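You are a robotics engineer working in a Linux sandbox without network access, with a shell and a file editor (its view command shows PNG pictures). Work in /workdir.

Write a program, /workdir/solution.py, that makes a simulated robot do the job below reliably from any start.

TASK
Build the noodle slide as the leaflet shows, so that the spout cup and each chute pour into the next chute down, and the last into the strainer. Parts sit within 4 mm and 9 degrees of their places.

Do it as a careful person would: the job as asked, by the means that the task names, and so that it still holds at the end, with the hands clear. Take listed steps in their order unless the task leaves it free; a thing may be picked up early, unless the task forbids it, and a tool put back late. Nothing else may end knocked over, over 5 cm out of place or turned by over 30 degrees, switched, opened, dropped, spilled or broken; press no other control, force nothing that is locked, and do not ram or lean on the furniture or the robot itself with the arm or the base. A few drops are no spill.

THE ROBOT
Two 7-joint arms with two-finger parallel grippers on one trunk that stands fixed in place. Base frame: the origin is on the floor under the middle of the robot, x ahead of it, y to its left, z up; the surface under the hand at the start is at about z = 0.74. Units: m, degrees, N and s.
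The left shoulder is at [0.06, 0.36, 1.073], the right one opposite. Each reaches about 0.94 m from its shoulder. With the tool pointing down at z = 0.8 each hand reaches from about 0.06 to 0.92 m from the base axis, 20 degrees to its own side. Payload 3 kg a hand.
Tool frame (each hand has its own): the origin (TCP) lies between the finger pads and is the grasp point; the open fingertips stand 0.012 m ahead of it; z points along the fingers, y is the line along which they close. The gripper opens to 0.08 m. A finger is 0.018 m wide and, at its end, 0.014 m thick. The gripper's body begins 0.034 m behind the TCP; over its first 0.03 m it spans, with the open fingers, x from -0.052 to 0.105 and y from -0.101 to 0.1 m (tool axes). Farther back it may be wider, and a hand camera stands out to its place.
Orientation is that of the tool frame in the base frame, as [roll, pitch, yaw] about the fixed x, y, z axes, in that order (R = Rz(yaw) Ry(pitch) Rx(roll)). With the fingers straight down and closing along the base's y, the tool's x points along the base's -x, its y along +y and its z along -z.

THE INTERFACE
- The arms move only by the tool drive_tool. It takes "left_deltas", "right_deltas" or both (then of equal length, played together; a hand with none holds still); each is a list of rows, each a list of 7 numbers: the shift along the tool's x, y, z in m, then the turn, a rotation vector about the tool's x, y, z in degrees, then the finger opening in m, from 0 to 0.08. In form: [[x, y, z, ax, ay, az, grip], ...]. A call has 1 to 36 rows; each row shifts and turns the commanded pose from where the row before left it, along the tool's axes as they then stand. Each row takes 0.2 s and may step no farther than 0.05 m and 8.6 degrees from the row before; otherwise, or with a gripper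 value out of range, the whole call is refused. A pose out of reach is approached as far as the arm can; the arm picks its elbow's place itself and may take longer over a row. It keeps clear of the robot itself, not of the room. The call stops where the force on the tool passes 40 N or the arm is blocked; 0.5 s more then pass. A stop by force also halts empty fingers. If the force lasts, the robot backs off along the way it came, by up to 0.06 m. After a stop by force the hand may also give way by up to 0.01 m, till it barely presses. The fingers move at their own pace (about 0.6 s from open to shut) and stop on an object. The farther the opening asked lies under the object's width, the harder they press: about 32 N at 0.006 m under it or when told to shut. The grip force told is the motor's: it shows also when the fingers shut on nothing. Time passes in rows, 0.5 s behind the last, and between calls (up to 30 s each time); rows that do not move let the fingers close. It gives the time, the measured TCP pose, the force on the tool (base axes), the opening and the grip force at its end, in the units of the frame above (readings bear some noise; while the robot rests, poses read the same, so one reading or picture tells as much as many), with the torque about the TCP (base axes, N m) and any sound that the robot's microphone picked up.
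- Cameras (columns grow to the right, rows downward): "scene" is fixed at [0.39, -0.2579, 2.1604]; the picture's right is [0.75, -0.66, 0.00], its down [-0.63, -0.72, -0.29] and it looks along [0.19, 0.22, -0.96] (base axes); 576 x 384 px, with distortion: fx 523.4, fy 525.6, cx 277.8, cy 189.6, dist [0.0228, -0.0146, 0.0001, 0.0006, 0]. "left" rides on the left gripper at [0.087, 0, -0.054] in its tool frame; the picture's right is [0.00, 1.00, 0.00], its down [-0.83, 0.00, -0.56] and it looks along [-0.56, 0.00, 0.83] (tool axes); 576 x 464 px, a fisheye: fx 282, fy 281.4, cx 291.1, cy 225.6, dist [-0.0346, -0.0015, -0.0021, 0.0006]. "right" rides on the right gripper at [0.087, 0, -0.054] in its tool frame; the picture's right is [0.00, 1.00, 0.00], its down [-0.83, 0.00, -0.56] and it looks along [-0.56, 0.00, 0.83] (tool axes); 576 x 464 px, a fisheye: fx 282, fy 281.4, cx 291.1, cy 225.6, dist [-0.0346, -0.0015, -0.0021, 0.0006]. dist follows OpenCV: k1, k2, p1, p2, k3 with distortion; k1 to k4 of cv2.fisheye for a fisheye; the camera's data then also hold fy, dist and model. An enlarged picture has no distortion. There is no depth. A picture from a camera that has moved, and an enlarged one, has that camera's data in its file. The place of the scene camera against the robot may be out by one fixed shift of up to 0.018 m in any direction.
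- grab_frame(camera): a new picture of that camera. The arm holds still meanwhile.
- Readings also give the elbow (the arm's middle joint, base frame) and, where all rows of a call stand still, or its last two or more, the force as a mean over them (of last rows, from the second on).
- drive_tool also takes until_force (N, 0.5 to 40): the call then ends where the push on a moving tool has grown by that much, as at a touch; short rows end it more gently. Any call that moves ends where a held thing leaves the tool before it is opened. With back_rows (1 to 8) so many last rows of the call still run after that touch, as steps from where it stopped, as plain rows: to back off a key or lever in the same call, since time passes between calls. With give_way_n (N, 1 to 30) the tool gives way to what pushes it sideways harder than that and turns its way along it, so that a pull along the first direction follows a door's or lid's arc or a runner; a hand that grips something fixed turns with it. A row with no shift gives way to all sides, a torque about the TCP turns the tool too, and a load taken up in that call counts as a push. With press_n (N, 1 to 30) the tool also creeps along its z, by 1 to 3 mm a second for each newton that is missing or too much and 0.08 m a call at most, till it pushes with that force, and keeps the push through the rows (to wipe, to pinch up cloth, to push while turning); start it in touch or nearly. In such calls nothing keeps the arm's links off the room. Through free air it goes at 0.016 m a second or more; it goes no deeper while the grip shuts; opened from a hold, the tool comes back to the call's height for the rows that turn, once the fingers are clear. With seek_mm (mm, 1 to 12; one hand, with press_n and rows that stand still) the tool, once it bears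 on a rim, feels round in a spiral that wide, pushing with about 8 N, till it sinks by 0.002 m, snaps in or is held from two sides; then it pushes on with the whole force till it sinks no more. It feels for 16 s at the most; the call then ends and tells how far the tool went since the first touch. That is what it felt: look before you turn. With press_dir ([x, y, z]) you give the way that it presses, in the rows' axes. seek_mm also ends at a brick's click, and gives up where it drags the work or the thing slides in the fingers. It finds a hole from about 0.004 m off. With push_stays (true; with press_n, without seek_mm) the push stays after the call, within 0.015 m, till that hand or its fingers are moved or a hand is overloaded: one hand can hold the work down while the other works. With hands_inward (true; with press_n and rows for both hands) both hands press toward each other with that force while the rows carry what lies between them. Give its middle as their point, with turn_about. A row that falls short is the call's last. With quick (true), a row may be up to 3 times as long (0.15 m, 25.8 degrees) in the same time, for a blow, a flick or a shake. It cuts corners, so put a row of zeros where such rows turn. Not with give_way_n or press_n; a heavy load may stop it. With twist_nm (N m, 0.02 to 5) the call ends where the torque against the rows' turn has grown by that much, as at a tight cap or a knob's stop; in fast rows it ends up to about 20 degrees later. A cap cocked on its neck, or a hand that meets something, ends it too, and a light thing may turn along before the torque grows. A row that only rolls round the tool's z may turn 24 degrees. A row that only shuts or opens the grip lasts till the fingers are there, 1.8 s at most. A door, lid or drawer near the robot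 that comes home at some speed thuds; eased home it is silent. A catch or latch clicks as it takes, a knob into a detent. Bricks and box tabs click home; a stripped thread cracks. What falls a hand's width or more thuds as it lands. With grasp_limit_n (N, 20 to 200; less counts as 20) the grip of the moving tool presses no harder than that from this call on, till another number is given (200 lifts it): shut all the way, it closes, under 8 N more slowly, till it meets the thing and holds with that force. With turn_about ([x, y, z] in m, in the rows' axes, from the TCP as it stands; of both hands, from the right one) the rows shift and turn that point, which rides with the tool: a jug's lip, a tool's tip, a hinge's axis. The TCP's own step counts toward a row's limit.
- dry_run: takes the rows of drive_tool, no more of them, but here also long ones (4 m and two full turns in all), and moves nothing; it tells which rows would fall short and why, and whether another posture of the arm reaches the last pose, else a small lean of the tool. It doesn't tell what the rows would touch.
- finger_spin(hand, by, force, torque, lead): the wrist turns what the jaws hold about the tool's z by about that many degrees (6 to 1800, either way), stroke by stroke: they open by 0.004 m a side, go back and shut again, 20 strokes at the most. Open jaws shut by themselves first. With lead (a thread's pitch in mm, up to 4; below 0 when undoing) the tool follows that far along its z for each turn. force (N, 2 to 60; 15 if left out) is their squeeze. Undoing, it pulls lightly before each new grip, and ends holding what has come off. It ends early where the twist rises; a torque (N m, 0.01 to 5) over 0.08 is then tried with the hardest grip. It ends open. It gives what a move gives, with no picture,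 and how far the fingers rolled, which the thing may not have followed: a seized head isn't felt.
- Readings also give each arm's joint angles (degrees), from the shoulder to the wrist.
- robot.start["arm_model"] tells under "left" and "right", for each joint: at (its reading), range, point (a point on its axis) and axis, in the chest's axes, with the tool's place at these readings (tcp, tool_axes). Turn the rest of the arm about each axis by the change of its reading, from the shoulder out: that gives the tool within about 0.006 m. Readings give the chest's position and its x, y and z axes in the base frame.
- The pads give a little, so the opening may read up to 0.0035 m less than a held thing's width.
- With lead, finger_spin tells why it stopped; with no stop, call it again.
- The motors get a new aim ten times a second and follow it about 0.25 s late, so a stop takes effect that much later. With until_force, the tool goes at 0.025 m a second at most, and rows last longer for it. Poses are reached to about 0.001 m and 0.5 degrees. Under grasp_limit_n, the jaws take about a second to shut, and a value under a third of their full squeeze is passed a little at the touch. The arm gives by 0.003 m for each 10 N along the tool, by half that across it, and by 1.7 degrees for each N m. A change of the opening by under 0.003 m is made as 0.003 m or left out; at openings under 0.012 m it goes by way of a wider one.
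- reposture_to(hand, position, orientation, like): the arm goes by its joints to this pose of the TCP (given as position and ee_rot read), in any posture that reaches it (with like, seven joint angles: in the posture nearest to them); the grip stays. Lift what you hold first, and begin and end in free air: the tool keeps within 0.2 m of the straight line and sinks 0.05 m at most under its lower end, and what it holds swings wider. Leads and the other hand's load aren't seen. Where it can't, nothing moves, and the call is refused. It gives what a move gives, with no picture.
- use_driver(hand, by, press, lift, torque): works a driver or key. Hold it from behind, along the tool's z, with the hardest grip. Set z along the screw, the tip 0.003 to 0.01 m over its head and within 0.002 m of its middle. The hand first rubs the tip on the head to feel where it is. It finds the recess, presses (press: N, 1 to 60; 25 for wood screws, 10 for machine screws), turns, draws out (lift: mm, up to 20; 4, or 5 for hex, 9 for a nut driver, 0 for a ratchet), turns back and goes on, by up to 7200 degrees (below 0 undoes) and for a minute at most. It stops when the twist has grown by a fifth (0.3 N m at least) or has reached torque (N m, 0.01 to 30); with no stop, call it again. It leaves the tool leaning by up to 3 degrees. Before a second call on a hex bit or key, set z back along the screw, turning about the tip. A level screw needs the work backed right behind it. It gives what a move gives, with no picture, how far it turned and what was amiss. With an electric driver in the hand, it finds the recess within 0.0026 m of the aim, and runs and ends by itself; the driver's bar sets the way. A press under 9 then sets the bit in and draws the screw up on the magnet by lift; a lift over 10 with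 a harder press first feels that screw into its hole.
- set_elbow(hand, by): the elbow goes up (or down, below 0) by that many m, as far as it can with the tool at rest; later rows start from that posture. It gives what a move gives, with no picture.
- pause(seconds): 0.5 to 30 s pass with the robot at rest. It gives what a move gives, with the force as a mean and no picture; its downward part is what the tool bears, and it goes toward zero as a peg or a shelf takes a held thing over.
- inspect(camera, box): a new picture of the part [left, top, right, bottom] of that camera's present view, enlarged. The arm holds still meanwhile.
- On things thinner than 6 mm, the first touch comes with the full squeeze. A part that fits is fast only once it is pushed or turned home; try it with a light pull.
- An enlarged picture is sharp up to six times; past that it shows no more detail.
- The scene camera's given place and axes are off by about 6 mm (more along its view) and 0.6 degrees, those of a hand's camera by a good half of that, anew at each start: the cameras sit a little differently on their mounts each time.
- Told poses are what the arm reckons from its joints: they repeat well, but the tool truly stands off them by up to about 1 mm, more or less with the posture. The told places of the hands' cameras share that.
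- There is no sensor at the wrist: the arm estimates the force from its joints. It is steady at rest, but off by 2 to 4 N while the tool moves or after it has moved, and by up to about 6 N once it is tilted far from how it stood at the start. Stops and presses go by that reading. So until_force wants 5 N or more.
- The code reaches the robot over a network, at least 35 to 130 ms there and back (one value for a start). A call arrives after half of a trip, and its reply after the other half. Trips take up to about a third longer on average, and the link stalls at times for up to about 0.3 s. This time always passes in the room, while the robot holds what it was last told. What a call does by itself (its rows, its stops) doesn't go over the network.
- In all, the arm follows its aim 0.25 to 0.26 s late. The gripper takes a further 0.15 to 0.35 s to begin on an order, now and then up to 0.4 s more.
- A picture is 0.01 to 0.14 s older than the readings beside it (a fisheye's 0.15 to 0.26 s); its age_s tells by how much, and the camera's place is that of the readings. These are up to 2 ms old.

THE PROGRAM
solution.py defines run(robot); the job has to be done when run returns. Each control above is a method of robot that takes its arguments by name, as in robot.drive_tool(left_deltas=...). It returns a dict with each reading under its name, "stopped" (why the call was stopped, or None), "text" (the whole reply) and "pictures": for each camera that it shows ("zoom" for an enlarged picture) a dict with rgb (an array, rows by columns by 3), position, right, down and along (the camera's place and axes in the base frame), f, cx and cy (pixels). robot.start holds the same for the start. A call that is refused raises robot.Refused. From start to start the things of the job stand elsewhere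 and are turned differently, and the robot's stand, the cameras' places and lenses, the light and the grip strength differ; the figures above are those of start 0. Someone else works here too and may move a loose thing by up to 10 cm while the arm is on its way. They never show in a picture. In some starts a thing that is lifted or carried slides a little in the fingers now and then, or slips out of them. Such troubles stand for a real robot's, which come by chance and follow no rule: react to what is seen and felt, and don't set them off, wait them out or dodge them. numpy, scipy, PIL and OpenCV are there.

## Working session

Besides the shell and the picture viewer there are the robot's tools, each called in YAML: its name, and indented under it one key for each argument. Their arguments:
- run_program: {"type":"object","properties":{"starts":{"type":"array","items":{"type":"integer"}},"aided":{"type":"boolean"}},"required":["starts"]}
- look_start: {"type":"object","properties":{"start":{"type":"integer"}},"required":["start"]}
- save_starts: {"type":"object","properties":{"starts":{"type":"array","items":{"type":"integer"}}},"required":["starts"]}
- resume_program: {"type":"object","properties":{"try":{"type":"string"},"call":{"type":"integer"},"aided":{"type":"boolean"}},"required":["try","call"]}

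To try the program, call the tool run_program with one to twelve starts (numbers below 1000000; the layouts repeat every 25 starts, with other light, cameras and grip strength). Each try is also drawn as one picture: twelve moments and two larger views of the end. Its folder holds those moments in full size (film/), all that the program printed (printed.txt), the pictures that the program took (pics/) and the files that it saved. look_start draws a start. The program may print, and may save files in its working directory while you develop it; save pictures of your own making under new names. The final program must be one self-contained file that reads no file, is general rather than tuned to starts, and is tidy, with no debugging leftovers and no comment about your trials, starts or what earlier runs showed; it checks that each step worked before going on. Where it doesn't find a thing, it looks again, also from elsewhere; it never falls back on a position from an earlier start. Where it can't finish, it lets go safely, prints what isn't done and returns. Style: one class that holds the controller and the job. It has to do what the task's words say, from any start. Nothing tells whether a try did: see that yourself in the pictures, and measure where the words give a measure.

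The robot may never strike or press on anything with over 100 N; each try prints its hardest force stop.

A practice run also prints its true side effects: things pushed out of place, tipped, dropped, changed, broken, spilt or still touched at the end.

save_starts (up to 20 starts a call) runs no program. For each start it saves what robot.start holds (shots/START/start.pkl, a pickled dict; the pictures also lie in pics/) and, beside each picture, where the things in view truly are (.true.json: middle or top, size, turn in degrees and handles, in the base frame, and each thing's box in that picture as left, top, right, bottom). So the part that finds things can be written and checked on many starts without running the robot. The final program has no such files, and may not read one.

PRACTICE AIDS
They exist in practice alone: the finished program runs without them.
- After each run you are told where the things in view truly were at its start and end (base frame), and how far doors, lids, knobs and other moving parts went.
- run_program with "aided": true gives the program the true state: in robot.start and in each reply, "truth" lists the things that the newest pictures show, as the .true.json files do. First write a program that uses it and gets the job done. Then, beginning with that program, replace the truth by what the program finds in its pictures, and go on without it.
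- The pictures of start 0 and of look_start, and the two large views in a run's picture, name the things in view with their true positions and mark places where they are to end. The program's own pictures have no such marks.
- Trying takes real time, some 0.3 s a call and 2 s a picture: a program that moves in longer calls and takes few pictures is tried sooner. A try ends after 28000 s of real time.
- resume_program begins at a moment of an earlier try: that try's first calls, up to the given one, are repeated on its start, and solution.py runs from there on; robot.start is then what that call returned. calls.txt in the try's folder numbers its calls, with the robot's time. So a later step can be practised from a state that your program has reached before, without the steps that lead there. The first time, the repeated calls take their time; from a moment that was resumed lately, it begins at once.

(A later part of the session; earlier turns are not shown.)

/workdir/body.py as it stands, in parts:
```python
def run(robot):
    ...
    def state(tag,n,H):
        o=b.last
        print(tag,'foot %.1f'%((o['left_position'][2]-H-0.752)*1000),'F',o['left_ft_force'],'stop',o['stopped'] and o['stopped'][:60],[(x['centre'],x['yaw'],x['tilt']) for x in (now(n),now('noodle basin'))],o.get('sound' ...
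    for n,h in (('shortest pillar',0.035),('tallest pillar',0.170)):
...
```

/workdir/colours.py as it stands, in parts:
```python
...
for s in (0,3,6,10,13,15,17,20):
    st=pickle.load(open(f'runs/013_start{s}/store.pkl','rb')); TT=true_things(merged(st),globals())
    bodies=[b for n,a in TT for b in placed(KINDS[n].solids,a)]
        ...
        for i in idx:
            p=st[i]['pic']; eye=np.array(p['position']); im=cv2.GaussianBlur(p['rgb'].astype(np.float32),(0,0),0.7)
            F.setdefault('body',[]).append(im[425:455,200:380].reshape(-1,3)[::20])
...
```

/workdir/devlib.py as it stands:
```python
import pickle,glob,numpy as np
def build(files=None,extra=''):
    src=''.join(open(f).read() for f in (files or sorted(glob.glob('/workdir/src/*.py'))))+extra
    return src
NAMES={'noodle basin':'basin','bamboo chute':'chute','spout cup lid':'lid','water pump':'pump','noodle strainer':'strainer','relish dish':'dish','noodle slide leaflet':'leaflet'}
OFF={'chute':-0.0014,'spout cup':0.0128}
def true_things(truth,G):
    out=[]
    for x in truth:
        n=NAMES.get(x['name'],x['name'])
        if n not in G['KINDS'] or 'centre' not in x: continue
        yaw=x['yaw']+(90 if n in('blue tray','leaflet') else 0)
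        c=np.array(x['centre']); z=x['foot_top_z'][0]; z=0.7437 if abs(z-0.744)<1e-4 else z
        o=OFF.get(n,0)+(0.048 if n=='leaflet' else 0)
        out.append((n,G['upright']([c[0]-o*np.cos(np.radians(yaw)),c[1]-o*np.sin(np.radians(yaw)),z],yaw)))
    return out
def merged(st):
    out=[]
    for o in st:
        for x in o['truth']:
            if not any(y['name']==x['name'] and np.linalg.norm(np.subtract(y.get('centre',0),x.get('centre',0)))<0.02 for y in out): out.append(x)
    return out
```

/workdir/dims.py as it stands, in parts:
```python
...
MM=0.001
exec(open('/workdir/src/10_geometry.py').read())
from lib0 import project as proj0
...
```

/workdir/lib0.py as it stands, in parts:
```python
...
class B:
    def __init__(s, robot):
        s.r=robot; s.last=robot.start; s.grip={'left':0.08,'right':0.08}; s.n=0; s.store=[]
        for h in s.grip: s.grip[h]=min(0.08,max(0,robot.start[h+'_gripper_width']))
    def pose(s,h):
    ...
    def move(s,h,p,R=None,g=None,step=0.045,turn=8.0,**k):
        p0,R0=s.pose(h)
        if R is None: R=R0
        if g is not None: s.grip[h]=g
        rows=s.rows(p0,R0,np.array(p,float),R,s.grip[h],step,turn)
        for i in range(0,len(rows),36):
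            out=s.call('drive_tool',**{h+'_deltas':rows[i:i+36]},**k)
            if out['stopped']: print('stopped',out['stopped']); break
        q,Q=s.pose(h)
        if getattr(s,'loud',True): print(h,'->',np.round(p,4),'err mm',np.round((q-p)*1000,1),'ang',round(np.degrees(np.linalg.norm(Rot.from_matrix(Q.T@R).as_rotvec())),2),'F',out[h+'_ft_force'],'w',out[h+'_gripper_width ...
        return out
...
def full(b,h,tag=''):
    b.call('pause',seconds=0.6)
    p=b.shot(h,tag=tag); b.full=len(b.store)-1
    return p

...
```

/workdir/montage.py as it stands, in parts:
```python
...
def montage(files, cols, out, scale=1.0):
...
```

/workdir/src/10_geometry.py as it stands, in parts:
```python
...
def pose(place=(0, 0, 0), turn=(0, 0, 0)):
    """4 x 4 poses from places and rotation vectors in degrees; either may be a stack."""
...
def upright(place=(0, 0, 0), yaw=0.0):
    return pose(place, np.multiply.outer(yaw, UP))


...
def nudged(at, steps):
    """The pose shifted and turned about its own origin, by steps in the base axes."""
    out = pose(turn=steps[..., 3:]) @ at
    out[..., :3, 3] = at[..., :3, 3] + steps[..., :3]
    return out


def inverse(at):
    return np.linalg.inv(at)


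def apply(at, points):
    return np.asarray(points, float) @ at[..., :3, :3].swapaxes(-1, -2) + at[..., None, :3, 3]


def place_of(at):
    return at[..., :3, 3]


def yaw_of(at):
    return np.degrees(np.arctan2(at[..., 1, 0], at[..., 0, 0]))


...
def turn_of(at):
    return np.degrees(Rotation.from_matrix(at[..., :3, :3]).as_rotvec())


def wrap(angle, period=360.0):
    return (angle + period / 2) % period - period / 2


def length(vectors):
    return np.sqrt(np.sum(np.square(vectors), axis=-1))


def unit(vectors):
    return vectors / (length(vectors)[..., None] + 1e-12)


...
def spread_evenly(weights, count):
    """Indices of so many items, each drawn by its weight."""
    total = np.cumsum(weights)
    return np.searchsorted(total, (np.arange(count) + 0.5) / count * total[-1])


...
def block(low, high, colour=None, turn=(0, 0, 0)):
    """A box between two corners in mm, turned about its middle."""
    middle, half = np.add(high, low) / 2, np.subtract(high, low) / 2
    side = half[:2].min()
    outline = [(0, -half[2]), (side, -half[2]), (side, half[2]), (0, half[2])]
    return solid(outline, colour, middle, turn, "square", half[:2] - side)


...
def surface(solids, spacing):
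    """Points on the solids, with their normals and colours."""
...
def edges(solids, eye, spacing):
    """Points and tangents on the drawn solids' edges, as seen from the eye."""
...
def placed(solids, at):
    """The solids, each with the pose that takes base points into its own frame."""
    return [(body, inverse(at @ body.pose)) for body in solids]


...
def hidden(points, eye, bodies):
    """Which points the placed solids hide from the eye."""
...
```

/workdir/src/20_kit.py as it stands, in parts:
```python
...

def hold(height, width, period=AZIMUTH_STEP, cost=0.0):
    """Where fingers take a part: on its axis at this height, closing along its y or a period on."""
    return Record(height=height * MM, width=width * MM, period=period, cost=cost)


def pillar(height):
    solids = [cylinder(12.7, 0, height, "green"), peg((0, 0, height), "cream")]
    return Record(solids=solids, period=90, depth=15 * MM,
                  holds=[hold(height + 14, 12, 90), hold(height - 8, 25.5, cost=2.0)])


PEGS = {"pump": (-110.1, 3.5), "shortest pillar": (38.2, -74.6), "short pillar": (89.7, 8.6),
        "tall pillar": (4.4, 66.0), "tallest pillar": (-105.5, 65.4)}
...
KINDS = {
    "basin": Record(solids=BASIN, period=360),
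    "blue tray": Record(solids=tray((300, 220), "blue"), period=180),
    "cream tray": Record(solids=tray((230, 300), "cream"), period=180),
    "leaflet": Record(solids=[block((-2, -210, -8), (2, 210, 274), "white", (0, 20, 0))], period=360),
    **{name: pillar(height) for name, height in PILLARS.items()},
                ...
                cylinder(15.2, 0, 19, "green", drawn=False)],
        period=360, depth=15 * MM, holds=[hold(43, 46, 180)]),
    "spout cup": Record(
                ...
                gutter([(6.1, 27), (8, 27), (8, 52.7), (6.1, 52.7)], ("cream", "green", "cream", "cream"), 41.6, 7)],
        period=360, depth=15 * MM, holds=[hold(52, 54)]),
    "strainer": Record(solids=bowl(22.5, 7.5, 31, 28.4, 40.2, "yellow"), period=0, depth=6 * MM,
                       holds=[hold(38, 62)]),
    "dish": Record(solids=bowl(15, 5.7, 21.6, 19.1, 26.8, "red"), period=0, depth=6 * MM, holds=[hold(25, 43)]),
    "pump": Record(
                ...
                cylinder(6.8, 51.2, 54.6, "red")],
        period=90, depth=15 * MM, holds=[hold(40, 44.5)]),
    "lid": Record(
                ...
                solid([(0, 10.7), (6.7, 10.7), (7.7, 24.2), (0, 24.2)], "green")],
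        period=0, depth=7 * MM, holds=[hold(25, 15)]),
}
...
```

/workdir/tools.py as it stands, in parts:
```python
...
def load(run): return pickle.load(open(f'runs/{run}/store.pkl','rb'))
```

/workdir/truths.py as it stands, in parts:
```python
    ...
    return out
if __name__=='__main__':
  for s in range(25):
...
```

```bash
cd /workdir; python3 - <<'E'
import re
s=open('src/20_kit.py').read()
s=s.replace('''def hold(height, width, period=AZIMUTH_STEP, cost=0.0):
    """Where fingers take a part: on its axis at this height, closing along its y or a period on."""
    return Record(height=height * MM, width=width * MM, period=period, cost=cost)''','''def hold(tips, width, period=AZIMUTH_STEP, cost=0.0):
    """How fingers take a part: with their tips at this height, closing along its y or periods on."""
    return Record(tips=tips * MM, width=width * MM, period=period, cost=cost)''')
s=s.replace("holds=[hold(height + 14, 12, 90), hold(height - 8, 25.5, cost=2.0)]","holds=[hold(height + 2, 12, 90), hold(height - 19, 25.5, cost=2.0)]")
s=s.replace("hold(43, 46, 180)","hold(30, 46, 180)").replace("hold(52, 54)","hold(44, 54)").replace("hold(38, 62)","hold(28, 62)").replace("hold(25, 43)","hold(14, 43)").replace("hold(40, 44.5)","hold(28, 44.5)").replace("hold(25, 15)","hold(12.7, 15)")
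open('src/20_kit.py','w').write(s)
E
cat > src/30_arm.py <<'E'


# ---------------------------------------------------------------- the arms

UPPER_ARM, FOREARM, ELBOW_OFFSET, WRIST_OFFSET, HAND_LENGTH = 0.316, 0.384, 0.0825, 0.088, 0.207
FINGER_BALL = 2 * MM


def balls_over(solids, spacing):
    """Balls (x, y, z, radius) that cover the solids' surface."""
    points = surface(solids, spacing)[0]
    return np.column_stack([points, np.full(len(points), spacing / 2)])


def balls_along(start, end, radius, count):
    return np.column_stack([np.linspace(start, end, count), np.full(count, radius)])


def moved(balls, poses):
    """The balls at each of the poses, in one list."""
    points = apply(poses, balls[:, :3]).reshape(-1, 3)
    return np.column_stack([points, np.resize(balls[:, 3], len(points))])


FINGER = balls_over([block((-9, 0, -8), (9, 14.5, 12)), block((-9, 2, -16), (9, 20, -8)),
                     block((-10, 4, -34), (10, 26, -16))], 2 * FINGER_BALL)
PALM = np.vstack([
    balls_over([block((-18, -101, -60), (18, 101, -35)), block((-29, -101, -110), (29, 101, -60))], 9 * MM),
    balls_over([block((-52, -18, -81), (-29, 18, -45)), block((81, -12, -78), (105, 12, -54), turn=(0, -34, 0))],
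               6 * MM),
    balls_along((0.03, 0, -0.094), (0.083, 0, -0.075), 0.012, 7),
    balls_along((0, 0, -0.135), (0, 0, -0.27), 0.05, 6),
    balls_along((0, 0.04, -0.13), (0, 0.07, -0.13), 0.028, 3)])


def fingers(opening):
    finger = FINGER + [0, opening / 2, 0, 0]
    return np.vstack([finger, finger * [1, -1, 1, 1]])


def angle_about(axis, first, second):
    return np.degrees(np.arctan2(dot(np.cross(first, second), axis), dot(first, second)))


def posture(shoulder, tools):
    """The arm with its elbow up at these tool poses: joint angles, wrist and elbow."""
    upper, lower = np.hypot(UPPER_ARM, ELBOW_OFFSET), np.hypot(FOREARM, ELBOW_OFFSET)
    along = tools[..., :3, 2]
    flange = place_of(tools) - HAND_LENGTH * along - shoulder
    forearm = unit(unit(flange) - 0.6 * UP)
    for _ in range(8):
        offset = unit(forearm - dot(forearm, along)[..., None] * along)
        wrist = flange - WRIST_OFFSET * offset
        span, outward = length(wrist), unit(wrist * [1, 1, 0])
        rise = np.arcsin(wrist[..., 2] / span)
        lift = rise + np.arccos(np.clip((upper ** 2 + span ** 2 - lower ** 2) / (2 * upper * span), -1, 1))
        drop = rise - np.arccos(np.clip((lower ** 2 + span ** 2 - upper ** 2) / (2 * lower * span), -1, 1))
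        upper_slope = lift + np.arctan2(ELBOW_OFFSET, UPPER_ARM)
        lower_slope = drop - np.arctan2(ELBOW_OFFSET, FOREARM)
        forearm = np.cos(lower_slope)[..., None] * outward + np.sin(lower_slope)[..., None] * UP
    side = -np.sign(shoulder[1])
    joints = np.stack([
        side * np.degrees(np.arctan2(outward[..., 1], outward[..., 0])),
        90 - np.degrees(upper_slope),
        np.zeros_like(span),
        np.degrees(upper_slope - lower_slope),
        side * angle_about(forearm, np.cross(UP, outward), unit(np.cross(forearm, along))),
        np.degrees(np.arccos(np.clip(dot(forearm, along), -1, 1))),
        wrap(side * angle_about(along, -offset, tools[..., :3, 0]) + 45) - 45], -1)
    elbow = upper * (np.cos(lift)[..., None] * outward + np.sin(lift)[..., None] * UP)
    return Record(joints=joints, wrist=shoulder + wrist, elbow=shoulder + elbow)


def strain(joints):
    """How awkward the joint angles are: 0 at ease, infinite where they aren't safely in reach."""
    easy = np.array([(-80, 80), (-70, 75), (-1, 1), (65, 155), (-60, 60), (30, 140), (-150, 70)])
    limit = np.array([(-150, 150), (-90, 92), (-2, 2), (38, 168), (-130, 130), (11, 168), (-200, 110)])
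    share = ((joints[..., None] - easy) / (limit - easy)).max(-1).clip(0)
    return np.where(share.max(-1) > 1, np.inf, share ** 2 @ [1, 1, 1, 6, 2, 3, 1.5])


def arm_balls(arm):
    share = np.linspace(0, 1, 8)[:, None, None]
    points = (arm.wrist + share * (arm.elbow - arm.wrist)).reshape(-1, 3)
    return np.column_stack([points, np.full(len(points), 0.07)])
E
cat > src/40_vision.py <<'E'


# ---------------------------------------------------------------- pictures

COLOURS = ("white", "cream", "green", "red", "yellow", "navy", "blue", "dark")
SLANTS = 6
STANDING = np.array([10 * MM, 10 * MM, 0.3 * MM, 0.1, 0.1, 10.0])


def ramp(value, low, high):
    return np.clip((value - low) / (high - low), 0, 1)


def colour_maps(rgb, white):
    """How well each pixel matches each colour, given the logarithm of white's red, green and blue."""
    logs = np.log(cv2.GaussianBlur(rgb.astype(np.float32), (0, 0), 0.7) + 8) - white.astype(np.float32)
    warm, cool, light = logs[..., 0] - logs[..., 1], logs[..., 2] - logs[..., 1], logs.mean(-1)
    plain = ramp(abs(warm - 0.02), 0.14, 0.07)
    maps = {
        "white": plain * ramp(abs(cool - 0.01), 0.15, 0.07) * ramp(light, -0.9, -0.3),
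        "cream": plain * ramp(cool, -0.04, -0.12) * ramp(cool, -0.65, -0.45) * ramp(light, -1.3, -0.7),
        "green": ramp(warm, -0.02, -0.12) * ramp(cool, -0.15, -0.35),
        "red": ramp(warm + cool, 0.15, 0.45),
        "yellow": ramp(warm, 0.03, 0.1) * ramp(warm + cool, -0.12, -0.28),
        "navy": ramp(cool - warm, 0.12, 0.28) * ramp(light, -0.35, -0.6),
        "blue": ramp(cool - warm, 0.07, 0.17) * ramp(light, -0.8, -0.5),
        "dark": ramp(light, -0.7, -1.4)}
    return [maps[name] for name in COLOURS]


def gradients(rgb):
    logs = cv2.GaussianBlur(np.log(rgb.astype(np.float32) + 25), (0, 0), 0.9)
    return cv2.Sobel(logs, -1, 1, 0, scale=1 / 8), cv2.Sobel(logs, -1, 0, 1, scale=1 / 8)


def edge_maps(across, down):
    """Thin edges, sorted by the slant of their normals."""
    angle = 0.5 * np.arctan2(2 * dot(across, down), dot(across, across) - dot(down, down))
    strength = np.sqrt(dot(across, across) + dot(down, down))
    rows, columns = np.indices(angle.shape, np.float32)
    beside = [cv2.remap(strength, columns + way * np.cos(angle), rows + way * np.sin(angle), cv2.INTER_LINEAR)
              for way in (-1, 1)]
    thin = ramp(strength, 0.012, 0.045) * (strength >= np.maximum(*beside))
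    return [thin * ramp(abs(wrap(np.degrees(angle) - slant * 180 / SLANTS, 180)), 35, 20) for slant in range(SLANTS)]


def project(view, points):
    """Columns and rows of base points in a fisheye picture."""
    local = (points - place_of(view.camera)).astype(np.float32) @ view.camera[:3, :3].astype(np.float32)
    aside = np.hypot(local[..., 0], local[..., 1]) + np.float32(1e-9)
    angle = np.arctan2(aside, local[..., 2])
    square = angle * angle
    k1, k2, k3, k4 = view.lens.dist
    scale = angle * (1 + square * (k1 + square * (k2 + square * (k3 + square * k4)))) / aside
    return local[..., :2] * scale[..., None] * view.lens.focus + view.lens.middle


def pixels(view, spots):
    """Flat indices of the pixels at these columns and rows; the border stands for all beyond it."""
    rows, columns = view.free.shape
    return (np.clip(spots[..., 1] + 0.5, 0, rows - 1).astype(np.int32) * columns
            + np.clip(spots[..., 0] + 0.5, 0, columns - 1).astype(np.int32))


def in_sight(view, points):
    return view.free.ravel()[pixels(view, project(view, points))]


def free_pixels(view, shape, balls):
    """Where the picture shows the room: inside the lens's circle and beside the balls."""
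    free = np.zeros(shape, np.uint8)
    cv2.circle(free, view.lens.middle.astype(int).tolist(), int(view.lens.focus[0]), 1, -1)
    free[:3], free[-3:], free[:, :3], free[:, -3:] = 0, 0, 0, 0
    distance = length(balls[:, :3] - place_of(view.camera))
    shown = distance > 4 * balls[:, 3]
    radii = view.lens.focus[0] * balls[shown, 3] / distance[shown] * 1.3
    for spot, radius in zip(project(view, balls[shown, :3]), radii):
        cv2.circle(free, spot.astype(int).tolist(), int(radius) + 1, 0, -1)
    return free.astype(bool)


def blurred(view, blur):
    """The colour maps, then the edge maps, as rows of pixels, spread by about so many pixels."""
    level = int(np.clip(np.round(np.log2(max(blur, 1))), 0, 3))
    if level not in view.levels:
        spread = 2.0 ** level
        maps = [cv2.GaussianBlur(each, (0, 0), 0.6 * spread) for each in view.colours]
        maps += [np.minimum(cv2.GaussianBlur(each, (0, 0), spread) * spread * 2.5, 1) for each in view.edges]
        view.levels[level] = (np.reshape(maps, (len(maps), -1)) * 255).astype(np.uint8)
    return view.levels[level]


# ---------------------------------------------------------------- finding and measuring

@lru_cache(maxsize=None)
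def skin(name):
    """A kind's size, middle and surface samples."""
    solids = KINDS[name].solids
    rough = surface(solids, 5 * MM)[0]
    size = length(np.ptp(rough, axis=0))
    points, normals, colours = surface(solids, float(np.clip(size / 60, 1.5 * MM, 4 * MM)))
    return Record(size=size, middle=(rough.min(0) + rough.max(0)) / 2, points=points, normals=normals, colours=colours)


def patches(name, eye, count):
    """For each colour of a kind, points that show it to an eye in the kind's frame, and its area."""
    model, bodies = skin(name), placed(KINDS[name].solids, pose())
    facing = dot(model.normals, unit(eye - model.points)).clip(0)
    out = []
    for colour in sorted(set(model.colours)):
        weights = facing * (model.colours == colour) + 1e-12
        points = model.points[spread_evenly(weights, 2 * count)]
        shown = ~hidden(points, eye, bodies)
        out.append(Record(channel=COLOURS.index(colour), points=points[spread_evenly(shown + 1e-9, count)],
                          area=weights.sum() * shown.mean()))
    total = sum(patch.area for patch in out)
    for patch in out:
        patch.say = ramp(patch.area / total, 0.0, 0.03)
    return out


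@lru_cache(maxsize=None)
def patches_from(name, azimuth, elevation):
    way = apply(upright(yaw=azimuth) @ pose(turn=(0, -elevation, 0)), [0.35, 0, 0])[0]
    return patches(name, skin(name).middle + way, 24)


def colour_match(name, poses, views, blur):
    """How well each of many poses of a kind agrees with the colours in the views."""
    model = skin(name)
    sums, weights = np.zeros((2, len(set(model.colours)), len(poses)))
    for view in views:
        maps, free = blurred(view, blur), view.free.ravel()
        way = unit(np.einsum("ni,nij->nj", place_of(view.camera) - place_of(poses), poses[:, :3, :3]) - model.middle)
        sides_seen = np.round(np.degrees([np.arctan2(way[:, 1], way[:, 0]), np.arcsin(way[:, 2])]).T / 20) * 20
        kinds_of_side, which = np.unique(sides_seen[:, 0] + 1j * sides_seen[:, 1], return_inverse=True)
        for index, side in enumerate(kinds_of_side):
            chosen = np.flatnonzero(which == index)
            for row, patch in enumerate(patches_from(name, side.real, side.imag)):
                at = pixels(view, project(view, apply(poses[chosen], patch.points)))
                sums[row, chosen] += patch.say * (maps[patch.channel, at] * free[at]).mean(1) / 255
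                weights[row, chosen] += patch.say * free[at].mean(1)
    return np.exp(np.log(0.02 + (sums + 0.05) / (weights + 0.25)).mean(0))


def sketch(name, at, view, others):
    """What a view should show of a kind at a pose: its colour patches and edges, in its own frame."""
    eye, solids = place_of(view.camera), KINDS[name].solids
    own_eye = apply(inverse(at), eye)[0]

    def shown(points, bodies):
        points = apply(at, points)
        clear = in_sight(view, points)
        clear[clear] = ~hidden(points[clear], eye, bodies)
        return clear

    coloured = patches(name, own_eye, 60)
    for patch in coloured:
        patch.points = patch.points[shown(patch.points, others)]
    points, tangents = edges(solids, own_eye, max(1.5 * MM, length(own_eye - skin(name).middle) / 130))
    keep = length(np.cross(tangents, unit(points - own_eye))) > 0.3
    keep[keep] = ~hidden(points[keep], own_eye, placed(solids, pose()))
    whole = keep.sum()
    keep[keep] = shown(points[keep], others)
    points, tangents = points[keep], tangents[keep]
    way = project(view, apply(at, points + 0.5 * MM * tangents)) - project(view, apply(at, points))
    normals = unit(way[:, ::-1] * [-1, 1])
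    slants = np.round(np.arctan2(normals[:, 1], normals[:, 0]) / np.pi * SLANTS).astype(int) % SLANTS
    return Record(view=view, patches=coloured, points=points, tangents=tangents, normals=normals, slants=slants,
                  share=len(points) / max(whole, 1), scale=view.lens.focus[0] / length(own_eye - skin(name).middle))


def likeness(sketches, poses, vagueness=0.0):
    """How well the sketches, moved to each pose, agree with their views' colours and edges: 0 to 1."""
    sums, weights = np.zeros((2, len(sketches[0].patches) + 1, len(poses)))
    for each in sketches:
        maps, view = blurred(each.view, vagueness * each.scale), each.view
        for row, patch in enumerate(each.patches):
            sums[row] += patch.say * maps[patch.channel, pixels(view, project(view, apply(poses, patch.points)))].sum(1)
            weights[row] += patch.say * len(patch.points)
        every = slice(None, None, len(each.points) // 200 + 1)
        at = pixels(view, project(view, apply(poses, each.points[every])))
        sums[-1] += maps[len(COLOURS) + each.slants[every], at].sum(1)
        weights[-1] += at.shape[1]
    means = (sums / 255 + 1.5) / (weights + 5)
    return np.exp(np.log(means[:-1]).mean(0)) * means[-1]


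def settle(sketches, at, play, axes, size):
    """The likest pose nearby, by a random search that narrows; play is its range in the given axes."""
    chance = np.random.default_rng(0)
    vagueness = max(play[:3].max(), np.radians(play[3:].max()) * size / 3)
    shrink = 1.0
    while vagueness * shrink > 0.5 * MM:
        steps = chance.normal(size=(160, 2, 3)) * play.reshape(2, 3) * shrink
        steps[0] = 0
        tried = nudged(at, (steps @ axes.T).reshape(-1, 6))
        at = tried[np.argmax(likeness(sketches, tried, 0.6 * vagueness * shrink))]
        shrink *= 0.72
    return at


def edge_misses(each, at, reach):
    """For a sketch's edge points: where they are, the way across them, and how far that way the edge shows."""
    view, points = each.view, apply(at, each.points)
    across = unit(np.cross(each.tangents @ at[:3, :3].T, points - place_of(view.camera)))
    steps = np.linspace(-reach, reach, 17)
    spots = project(view, points[:, None] + across[:, None] * steps[:, None]).astype(np.float32)
    right, down = (cv2.remap(slope, spots, None, cv2.INTER_LINEAR) for slope in view.gradients)
    cos, sin = each.normals.T[:, :, None, None]
    strength, askew = length(right * cos + down * sin), length(down * cos - right * sin)
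    before, middle, after = strength[:, :-2], strength[:, 1:-1], strength[:, 2:]
    peaks = (middle > before) & (middle >= after) & (middle > 0.015) & (askew[:, 1:-1] < 0.5 * middle)
    best = np.argmax(peaks * np.sqrt(middle) * np.exp(-2 * (steps[1:-1] / reach) ** 2), 1)
    before, middle, after, found = (values[np.arange(len(best)), best] for values in (before, middle, after, peaks))
    miss = steps[best + 1] + 0.5 * (before - after) / (before - 2 * middle + after - 1e-9) * (steps[1] - steps[0])
    weight = np.minimum(middle / 0.06, 1) / (1 + (2.5 * miss / reach) ** 2) ** 2
    return points[found], across[found], miss[found], weight[found]


def sharpen(sketches, at, expected, play, axes):
    """The pose that lays the sketches' edges on those of the views, held to the expected one by its play."""
    both = np.kron(np.eye(2), axes)
    stiffness = both @ np.diag(play ** -2.0) @ both.T
    for reach in (3.0, 3.0, 2.2, 2.2, 2.2):
        normal = stiffness.copy()
        pull = stiffness @ np.concatenate([place_of(expected) - place_of(at), turn_of(expected @ inverse(at))])
        for each in sketches:
            if len(each.points):
                points, across, miss, weight = edge_misses(each, at, reach / each.scale)
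                rows = np.hstack([across, np.radians(np.cross(points - place_of(at), across))])
                weighted = rows.T * weight * (each.scale / 1.2) ** 2
                normal += weighted @ rows
                pull += weighted @ miss
        at = nudged(at, np.linalg.solve(normal, pull))
    return at


def measure(name, expected, views, others, play, axes=np.eye(3)):
    """The pose of a kind near an expected one, with its likeness and how much of it the best view shows."""
    sketches = [sketch(name, expected, view, others) for view in views]
    at = settle(sketches, expected, play * 0.6, axes, skin(name).size)
    sketches = [sketch(name, at, view, others) for view in views]
    at = sharpen(sketches, at, expected, play, axes)
    return Record(pose=at, likeness=likeness(sketches, at[None])[0], share=max(each.share for each in sketches))
E
cat > t1.py <<'E'
from devlib import *
import time,sys
exec(build())
np.set_printoptions(precision=2,suppress=True,linewidth=200)
from scipy.optimize import least_squares
def mkview(o,mount=np.eye(4),white=None):
    p=o['pic']; r=o['read']; h=o['cam']
    told=pose(p['position']); told[:3,:3]=Rotation.from_matrix(np.stack([p['right'],p['down'],p['along']],1)).as_matrix()
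    tool=pose(r[h+'_position']); tool[:3,:3]=Rotation.from_euler('xyz',r[h+'_ee_rot'],degrees=True).as_matrix()
    rgb=p['rgb']
    if white is None: white=np.log(np.median(rgb[425:455,200:380].reshape(-1,3),0)+8.)+[0.32,0.37,0.42]
    v=Record(hand=h,told=told,camera=told@mount,tool=tool,rgb=rgb,levels={},lens=Record(focus=np.float32([p['f'],p['fy']]),middle=np.float32([p['cx'],p['cy']]),dist=[float(k) for k in p['dist']]))
    v.colours=colour_maps(rgb,white); v.gradients=gradients(rgb); v.edges=edge_maps(*v.gradients)
    v.free=free_pixels(v,rgb.shape[:2],moved(np.vstack([PALM,fingers(r[h+'_gripper_width'])]),tool))
    return v
if __name__=='__main__':
  for s in (0,3,6,10,13,15,17,20):
    st=pickle.load(open(f'runs/013_start{s}/store.pkl','rb')); TT=true_things(merged(st),globals())
    t0=time.time(); V=[mkview(st[i]) for i in (0,2,4,8,10,12)]; t1=time.time()
    B=[a for n,a in TT if n=='basin'][0]
    M=[measure('basin',B,[v],[],np.array([.008,.008,.006,.7,.7,2])) for v in V]
    print(s,'t',round(t1-t0,2),round(time.time()-t1,2),'like',np.array([m.likeness for m in M]),'share',np.array([m.share for m in M]))
    pts=np.array([[*q,15] for q in PEGS.values()])*MM
    def un(x): return {'right':pose(x[0:3]*MM,x[3:6]),'left':pose(x[6:9]*MM,x[9:12])},nudged(B,x[12:]*[MM,MM,MM,1,1,1])
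    def res(x):
        mo,b=un(x)
        return np.concatenate([((apply(v.told@mo[v.hand]@inverse(v.camera)@m.pose,pts)-apply(b,pts))/MM).ravel() for v,m in zip(V,M)]+[x/np.array([5,5,5,.5,.5,.5]*2+[50,50,.5,.03,.03,50])])
    r=least_squares(res,np.zeros(18)); print('   ',r.x,'rms',np.sqrt((r.fun[:-18].reshape(6,-1)**2).mean(1)))
    pickle.dump(un(r.x)[0],open(f'runs/013_start{s}/mounts.pkl','wb'))
    for i in (0,8):
        r=st[i]['read'];h=st[i]['cam']
    if s==3:
        from montage import montage
        v=V[0]; ims=[]
        for v in (V[0],V[4]):
            im=v.rgb[...,::-1].copy(); im[~v.free]//=2
            col=sum(m[...,None]*np.array(c) for m,c in zip(v.colours,[(255,255,255),(150,200,200),(0,255,0),(0,0,255),(0,200,255),(160,0,0),(255,200,100),(0,0,0)])).clip(0,255).astype(np.uint8)
            ed=(np.max(v.edges,0)*255).astype(np.uint8)[...,None].repeat(3,2)
            ims+=[x[::-1,::-1].copy() for x in (im,col,ed)]
        montage(ims,3,'v/a.png')
        for i in (0,2,4,6,8,10,12):
            h=st[i]['cam'];v=mkview(st[i]); print(st[i]['read'][h+'_joint angles'],posture(np.array([.06,.36*(1 if h=='left' else -1),1.073]),v.tool).joints)
E
python3 t1.py
```

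```text
0 t 0.59 0.73 like [0.51 0.54 0.41 0.5  0.49 0.47] share [1.   1.   0.91 1.   1.   0.9 ]
    [ 1.62 -2.99 -0.75 -0.09 -0.02  0.24  0.94  5.07 -1.85  0.07  0.28  0.04 -0.71  0.43 -0.04 -0.    0.    0.16] rms [0.27 0.83 0.79 0.27 0.84 0.93]
3 t 0.59 0.62 like [0.46 0.5  0.4  0.48 0.55 0.47] share [0.99 0.99 1.   0.87 1.   0.99]
    [-0.52 -0.66 -4.77  0.24  0.29  0.08  4.35  5.62 -1.4   0.06 -0.13 -0.05 -0.7   0.45 -0.1   0.    0.01  0.3 ] rms [0.6  0.63 0.74 0.46 0.62 1.03]
[16.7, 5.3, 5.4, 119.8, -0.6, 54.9, 22.5] [ 22.01   5.26   0.   119.81   0.    54.93  22.11]
[30.3, 27.1, 4.5, 94.4, -2.4, 58.8, 85.5] [34.13 27.03  0.   94.38 -0.01 58.69 84.14]
[-3.3, 11.6, 6.3, 117.8, -1.4, 50.6, -51.3] [  2.79  11.52   0.   117.81   0.31  50.49 -52.5 ]
[26.0, 24.3, 6.3, 89.0, -16.8, 50.8, 40.0] [ 31.2   24.17   0.    89.16 -13.5   50.37  38.2 ]
[6.5, -4.8, 2.7, 129.2, 0.3, 55.7, 8.9] [  9.2   -4.81   0.   129.19   0.    55.63   9.1 ]
[25.9, 27.2, 7.8, 97.5, -4.4, 55.8, 100.7] [32.74 27.    0.   97.54 -0.09 55.67 98.09]
[-7.0, 3.9, 4.9, 118.6, 0.1, 57.3, -52.2] [ -2.12   3.9    0.   118.63   0.54  57.25 -52.51]
6 t 0.52 0.62 like [0.58 0.55 0.42 0.52 0.57 0.4 ] share [1.   0.96 1.   0.83 1.   0.96]
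    [ 2.99 -3.44 -1.24 -0.33  0.11  0.39  4.09  1.39 -3.83  0.38 -0.28  0.15 -1.32  0.91 -0.03  0.    0.01 -0.98] rms [0.36 0.63 0.44 0.33 0.59 0.5 ]
10 t 0.47 0.6 like [0.45 0.49 0.39 0.49 0.57 0.46] share [1.   0.98 1.   0.84 1.   1.  ]
    [-2.21  1.55 -2.39 -0.02 -0.04  0.28  3.44  0.38  1.65  0.14 -0.17  0.12 -1.04 -0.38 -0.02  0.   -0.   -0.56] rms [0.46 0.46 0.38 0.24 0.26 0.28]
13 t 0.45 0.6 like [0.56 0.57 0.39 0.55 0.55 0.43] share [1.   1.   0.87 1.   1.   0.86]
    [ 4.36  2.51  0.14 -0.22 -0.1   0.11 -0.73  2.75  0.9  -0.15 -0.04 -0.17 -0.35  0.28 -0.04  0.    0.   -0.64] rms [0.28 0.78 0.77 0.26 0.76 0.75]
15 t 0.47 0.61 like [0.56 0.55 0.41 0.5  0.5  0.44] share [0.9  0.97 1.   0.92 1.   0.93]
    [-1.    1.54 -1.88 -0.14 -0.17  0.01  1.25  2.93 -2.93 -0.24  0.09 -0.02  0.08  0.87 -0.08  0.    0.   -0.45] rms [0.35 0.6  0.44 0.36 0.4  0.71]
17 t 0.46 0.62 like [0.56 0.57 0.39 0.49 0.58 0.44] share [0.97 1.   0.98 0.99 1.   0.88]
    [-2.1  -0.27  1.47  0.08  0.24 -0.64  0.09 -1.73  3.82  0.15  0.38 -0.57 -0.56 -0.48  0.06  0.    0.    0.38] rms [0.29 0.29 0.44 0.62 0.53 0.26]
20 t 0.46 0.64 like [0.55 0.52 0.47 0.53 0.57 0.4 ] share [0.98 1.   1.   0.98 0.99 0.97]
    [ 3.41  1.41  3.05 -0.02 -0.07  0.08 -0.21  0.18  1.53  0.05 -0.23  0.36 -0.53 -0.51  0.03 -0.    0.   -0.39] rms [0.15 0.28 0.3  0.36 0.31 0.48]
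```

View /workdir/v/a.png

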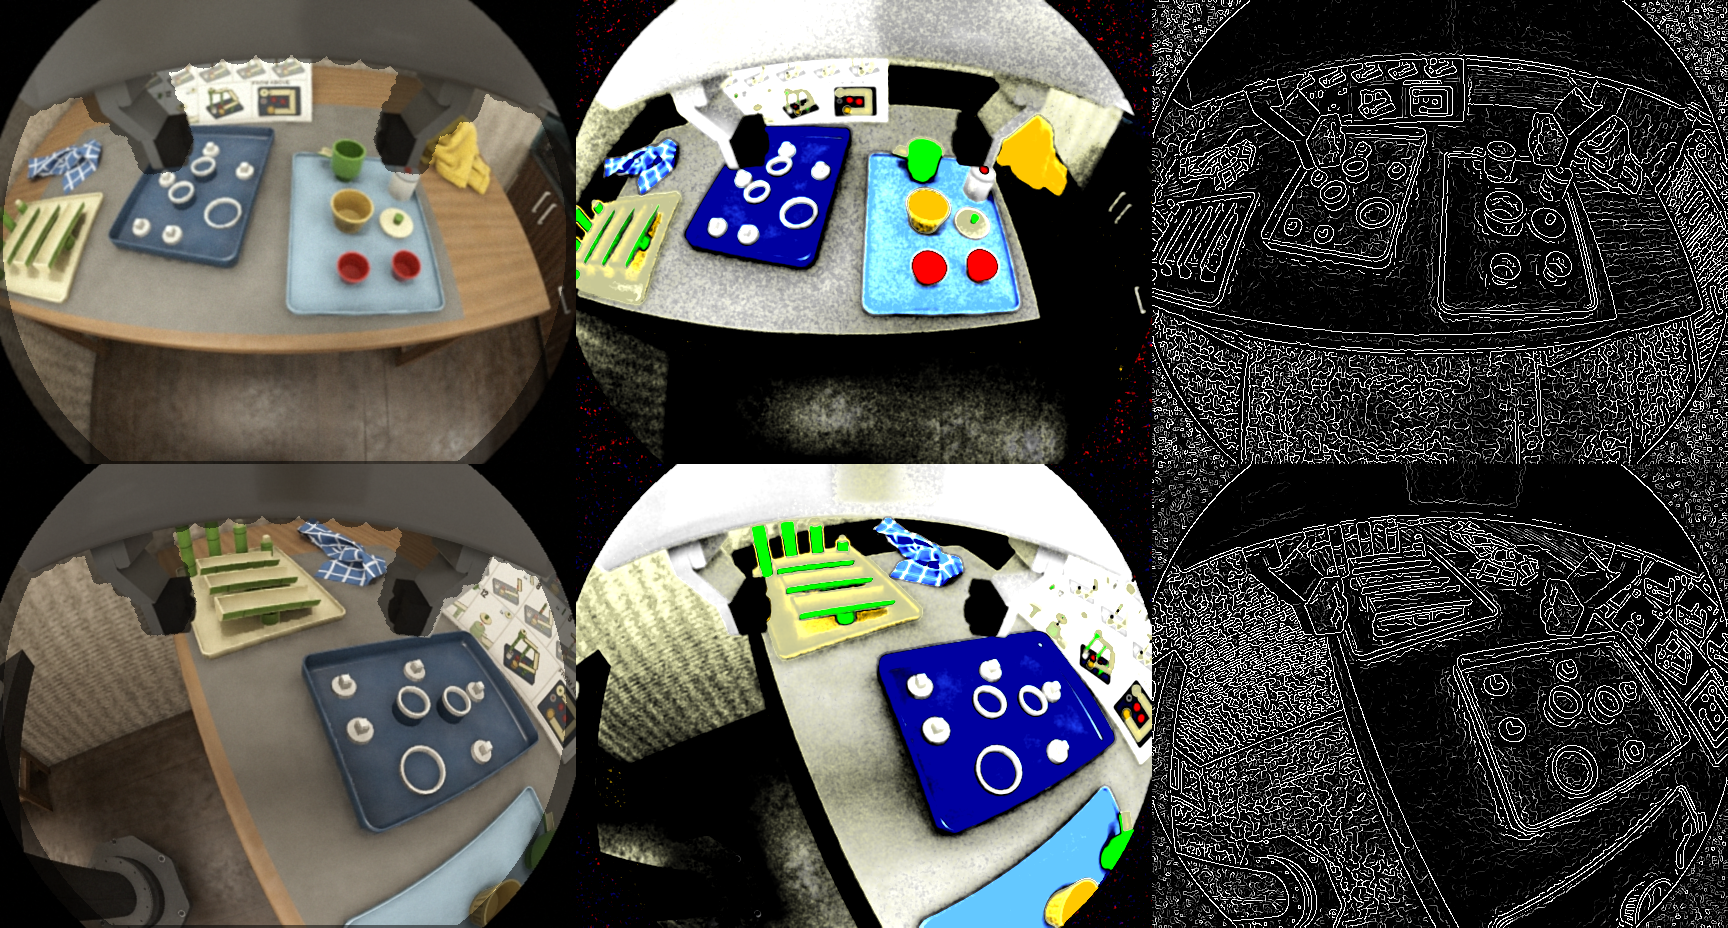

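```bash
cd /workdir; python3 - <<'E'
s=open('src/40_vision.py').read()
s=s.replace('''    logs = cv2.GaussianBlur(np.log(rgb.astype(np.float32) + 25), (0, 0), 0.9)
    return cv2.Sobel(logs, -1, 1, 0, scale=1 / 8), cv2.Sobel(logs, -1, 0, 1, scale=1 / 8)
''','''    """The picture's slopes to the right and downward, as shares of the brightness about."""
    smooth = cv2.GaussianBlur(rgb.astype(np.float32), (0, 0), 0.9)
    about = 8 * (cv2.GaussianBlur(smooth.mean(-1), (0, 0), 6)[..., None] * 0.5 + 90)
    return cv2.Sobel(smooth, -1, 1, 0) / about, cv2.Sobel(smooth, -1, 0, 1) / about
''')
s=s.replace('''        at = nudged(at, np.linalg.solve(normal, pull))
    return at
''','''        at = nudged(at, np.linalg.solve(normal, pull))
    return at, np.linalg.inv(normal)
''').replace("    at = sharpen(sketches, at, expected, play, axes)\n    return Record(pose=at, likeness=likeness(sketches, at[None])[0], share=max(each.share for each in sketches))",
"    at, doubt = sharpen(sketches, at, expected, play, axes)\n    return Record(pose=at, doubt=doubt, likeness=likeness(sketches, at[None])[0],\n                  share=max(each.share for each in sketches))")
s=s.replace("np.concatenate([place_of(expected) - place_of(at), turn_of(expected @ inverse(at))])","step_between(at, expected)")
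open('src/40_vision.py','w').write(s)
s=open('src/10_geometry.py').read()
s=s.replace('''def wrap(''','''def step_between(first, second):
    """The step that nudges the first pose to the second."""
    return np.concatenate([place_of(second) - place_of(first), turn_of(second @ inverse(first))], -1)


def wrap(''')
open('src/10_geometry.py','w').write(s)
E
cat > t2.py <<'E'
from t1 import *
import t1
fish=project
def project2(view,points):
    if view.lens.dist is not None: return fish(view,points)
    l=(points-place_of(view.camera))@view.camera[:3,:3]
    return (l[...,:2]/l[...,2:]*view.lens.focus+view.lens.middle).astype(np.float32)
t1.project=project2
def mkzoom(o,f):
    p=o['pic']; v=Record(**vars(f)); v.levels={}
    rgb=p['rgb']; v.lens=Record(focus=np.float32([p['f'],p['f']]),middle=np.float32([p['cx'],p['cy']]),dist=None)
    white=np.log(np.median(f.rgb[425:455,200:380].reshape(-1,3),0)+8.)+[0.32,0.37,0.42]
    v.colours=colour_maps(rgb,white); v.gradients=gradients(rgb); v.edges=edge_maps(*v.gradients)
    yy,xx=np.indices(rgb.shape[:2]); d=np.stack([(xx-p['cx'])/p['f'],(yy-p['cy'])/p['f'],1+0*xx],-1)
    v.free=in_sight(f,apply(v.camera,d.reshape(-1,3))).reshape(576,576); v.free[[0,-1]]=0; v.free[:,[0,-1]]=0
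    return v
def calibrate(V,B):
    mo={h:pose() for h in HANDS}
    for it,play in enumerate(([.008,.008,.006,.7,.7,2],[.003,.003,.003,.7,.7,.7],[.003,.003,.003,.7,.7,.7])):
        for v in V: v.camera=v.told@mo[v.hand]
        M=[measure('basin',B,[v],[],np.array(play)) for v in V]
        W=[np.linalg.inv(np.linalg.cholesky(m.doubt/4+np.diag([.4*MM]*3+[.04]*3)**2)) for m in M]
        B0=upright([*place_of(B)[:2],0.74],yaw_of(B))
        def un(x): return {'right':pose(x[0:3]*MM,x[3:6]),'left':pose(x[6:9]*MM,x[9:12])},nudged(B0,x[12:]*[MM,MM,MM,1,1,1])
        def res(x):
            mo,b=un(x)
            return np.concatenate([w@step_between(b,v.told@mo[v.hand]@inverse(v.camera)@m.pose) for v,m,w in zip(V,M,W)]+[x/np.array([5,5,5,.5,.5,.5]*2+[50,50,.5,.02,.02,50])])
        r=least_squares(res,np.zeros(18)); mo,B=un(r.x)
        if it!=1: print('   ',r.x[:12],place_of(B)*1000,'rms',np.sqrt((r.fun[:-18].reshape(6,-1)**2).mean(1)))
    return mo,M
for s in (0,3,6,10,13,15,17,20):
    st=pickle.load(open(f'runs/013_start{s}/store.pkl','rb')); TT=true_things(merged(st),globals())
    V=[mkview(st[i]) for i in (0,2,4,8,10,12)]; Z=[mkzoom(st[i+1],v) for i,v in zip((0,2,4,8,10,12),V)]
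    B=[a for n,a in TT if n=='basin'][0]; print(s,place_of(B)*1000)
    mo,M=calibrate(V,B); calibrate(Z,B)
    pickle.dump(mo,open(f'runs/013_start{s}/mounts.pkl','wb'))
print(np.sqrt(np.diag(M[0].doubt))*[1e3,1e3,1e3,1,1,1])
E
python3 t2.py
```

```text
0 [765.  31. 740.]
    [ 2.61 -4.58 -1.74 -0.28 -0.22  0.27 -0.66  3.69 -3.55 -0.06  0.5  -0.  ] [764.48  31.14 739.96] rms [0.75 0.72 1.08 0.7  0.75 1.18]
    [ 2.69 -4.93 -1.74 -0.32 -0.23  0.29 -1.18  3.79 -3.93 -0.07  0.58  0.05] [764.52  31.14 739.96] rms [0.83 0.65 0.83 0.58 0.67 0.99]
    [ 2.57 -4.47 -1.96 -0.25 -0.26  0.37 -1.52  4.33 -3.53 -0.02  0.48  0.07] [764.89  31.27 739.95] rms [0.44 0.97 0.94 0.47 0.96 0.71]
    [ 2.59 -4.51 -1.96 -0.25 -0.26  0.37 -1.56  4.35 -3.57 -0.02  0.49  0.08] [764.89  31.27 739.95] rms [0.46 0.97 0.92 0.47 0.96 0.68]
3 [827.  -1. 740.]
    [-0.11 -1.66 -5.26  0.13  0.24  0.28  2.04  4.11 -2.86 -0.07  0.13 -0.18] [826.85  -0.91 739.91] rms [0.69 0.59 0.93 0.44 0.59 1.06]
    [-0.68 -1.65 -5.22  0.15  0.32  0.33  2.08  4.06 -3.05 -0.07  0.14 -0.17] [826.84  -0.94 739.91] rms [0.55 0.41 0.72 0.46 0.5  0.75]
    [ 0.26  0.64 -7.44  0.44  0.03  0.21  2.06  3.29 -2.35 -0.17 -0.01 -0.16] [827.09  -0.96 739.88] rms [0.54 0.57 0.87 0.48 0.61 0.91]
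    [ 0.21  0.69 -7.49  0.45  0.04  0.21  2.07  3.26 -2.37 -0.17 -0.01 -0.16] [827.08  -0.97 739.88] rms [0.54 0.56 0.87 0.5  0.59 0.88]
6 [791. -22. 740.]
    [ 3.1  -2.79 -1.99 -0.25  0.02  0.44  3.23 -0.33 -5.    0.25 -0.2   0.03] [790.04 -21.75 739.96] rms [1.16 0.9  0.54 0.63 0.52 1.1 ]
    [ 2.92 -3.1  -1.89 -0.28  0.05  0.46  3.46 -0.04 -5.27  0.29 -0.22  0.02] [790.01 -21.76 739.96] rms [1.13 0.87 0.58 0.48 0.45 0.61]
    [ 2.83 -3.61 -2.52 -0.28 -0.01  0.57  2.5  -0.26 -5.54  0.21 -0.19  0.15] [790.23 -21.61 739.96] rms [0.45 0.87 0.67 0.64 0.54 0.28]
    [ 2.85 -3.64 -2.52 -0.28 -0.01  0.57  2.52 -0.19 -5.59  0.21 -0.19  0.15] [790.23 -21.61 739.96] rms [0.43 0.87 0.66 0.62 0.52 0.31]
10 [ 796. -132.  740.]
    [-0.8   2.42 -3.46  0.05 -0.29  0.22  3.02  0.2   1.02  0.16 -0.14  0.05] [ 795.31 -132.77  739.97] rms [0.71 0.87 1.08 0.97 0.82 1.03]
    [-0.52  2.65 -3.56  0.08 -0.32  0.22  3.05  0.3   1.02  0.17 -0.14  0.04] [ 795.34 -132.73  739.96] rms [0.61 0.77 1.06 1.11 0.81 1.03]
    [-1.28  2.36 -4.93  0.08 -0.27  0.39  3.18 -0.61  1.86  0.03 -0.28  0.09] [ 795.44 -132.41  739.96] rms [0.4  0.5  0.59 0.36 0.76 0.62]
    [-1.29  2.36 -4.94  0.08 -0.27  0.39  3.18 -0.62  1.86  0.03 -0.28  0.08] [ 795.44 -132.42  739.96] rms [0.4  0.48 0.58 0.35 0.74 0.6 ]
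13 [ 743. -119.  740.]
    [ 5.07  1.36 -0.56 -0.35 -0.23  0.07 -1.61  3.18 -0.55 -0.1   0.13 -0.08] [ 742.54 -118.73  739.96] rms [0.85 0.89 0.87 0.83 1.23 1.25]
    [ 5.15  1.13 -0.52 -0.39 -0.24  0.06 -1.84  2.87 -0.65 -0.13  0.15 -0.08] [ 742.58 -118.8   739.96] rms [0.88 0.81 0.75 0.84 1.22 1.29]
    [ 4.99  0.36 -0.4  -0.42 -0.27  0.2  -1.28  3.07  0.18 -0.11 -0.06 -0.07] [ 742.69 -118.51  739.97] rms [0.63 1.16 0.89 0.61 1.25 0.75]
    [ 4.93  0.33 -0.4  -0.42 -0.27  0.2  -1.26  3.08  0.18 -0.1  -0.06 -0.07] [ 742.68 -118.5   739.97] rms [0.61 1.12 0.88 0.6  1.26 0.75]
15 [780.  41. 740.]
    [-1.17  2.67 -2.61  0.01 -0.21  0.01  0.18  3.   -4.26 -0.16  0.21 -0.1 ] [780.31  41.5  739.91] rms [0.83 1.02 0.68 0.74 1.28 1.36]
    [-1.09  2.67 -2.75  0.02 -0.24  0.    0.03  2.86 -4.54 -0.18  0.23 -0.09] [780.33  41.44 739.91] rms [0.86 0.92 0.56 0.7  1.28 1.31]
    [-1.52  1.11 -2.74 -0.11 -0.23  0.14 -0.19  2.24 -4.14 -0.3   0.13 -0.04] [780.55  41.57 739.92] rms [0.18 0.67 0.69 0.57 0.95 0.82]
    [-1.47  1.13 -2.78 -0.11 -0.24  0.14 -0.21  2.23 -4.13 -0.3   0.14 -0.04] [780.56  41.58 739.92] rms [0.19 0.68 0.67 0.58 0.99 0.81]
17 [778.  29. 740.]
    [-1.97 -1.45  1.42 -0.1   0.17 -0.75 -0.62 -2.35  3.61  0.1   0.47 -0.58] [777.4   28.44 740.07] rms [0.88 1.02 1.72 1.18 0.9  1.61]
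    [-1.7  -1.34  1.37 -0.1   0.14 -0.77 -0.96 -2.14  3.75  0.1   0.51 -0.57] [777.46  28.55 740.06] rms [1.14 1.01 1.74 0.93 0.69 1.58]
    [-1.87 -1.95  0.75 -0.1   0.11 -0.63 -0.35 -2.61  4.53  0.07  0.28 -0.6 ] [777.61  28.72 740.07] rms [0.53 0.58 0.83 0.49 0.57 0.3 ]
    [-1.84 -1.95  0.75 -0.1   0.1  -0.63 -0.3  -2.61  4.59  0.07  0.28 -0.6 ] [777.61  28.74 740.07] rms [0.52 0.57 0.81 0.48 0.54 0.24]
20 [792. -67. 740.]
    [ 4.32  0.77  2.8  -0.1  -0.22  0.13 -2.43 -0.39  0.42 -0.02  0.05  0.38] [791.79 -67.76 740.02] rms [0.54 0.54 1.02 0.38 0.7  1.24]
    [ 4.46  0.59  2.88 -0.14 -0.25  0.12 -2.74 -0.47  0.32 -0.03  0.09  0.39] [791.82 -67.83 740.03] rms [0.55 0.65 1.21 0.33 0.7  1.34]
    [ 3.84  0.09  2.36 -0.11 -0.21  0.27 -2.4  -0.93  1.34 -0.06 -0.09  0.35] [791.96 -67.5  740.04] rms [0.23 0.34 0.23 0.27 0.42 0.19]
    [ 3.84  0.08  2.36 -0.11 -0.21  0.27 -2.43 -0.93  1.32 -0.06 -0.09  0.35] [791.97 -67.51 740.04] rms [0.24 0.36 0.23 0.27 0.39 0.17]
[0.6  0.23 0.63 0.2  0.24 0.13]
```

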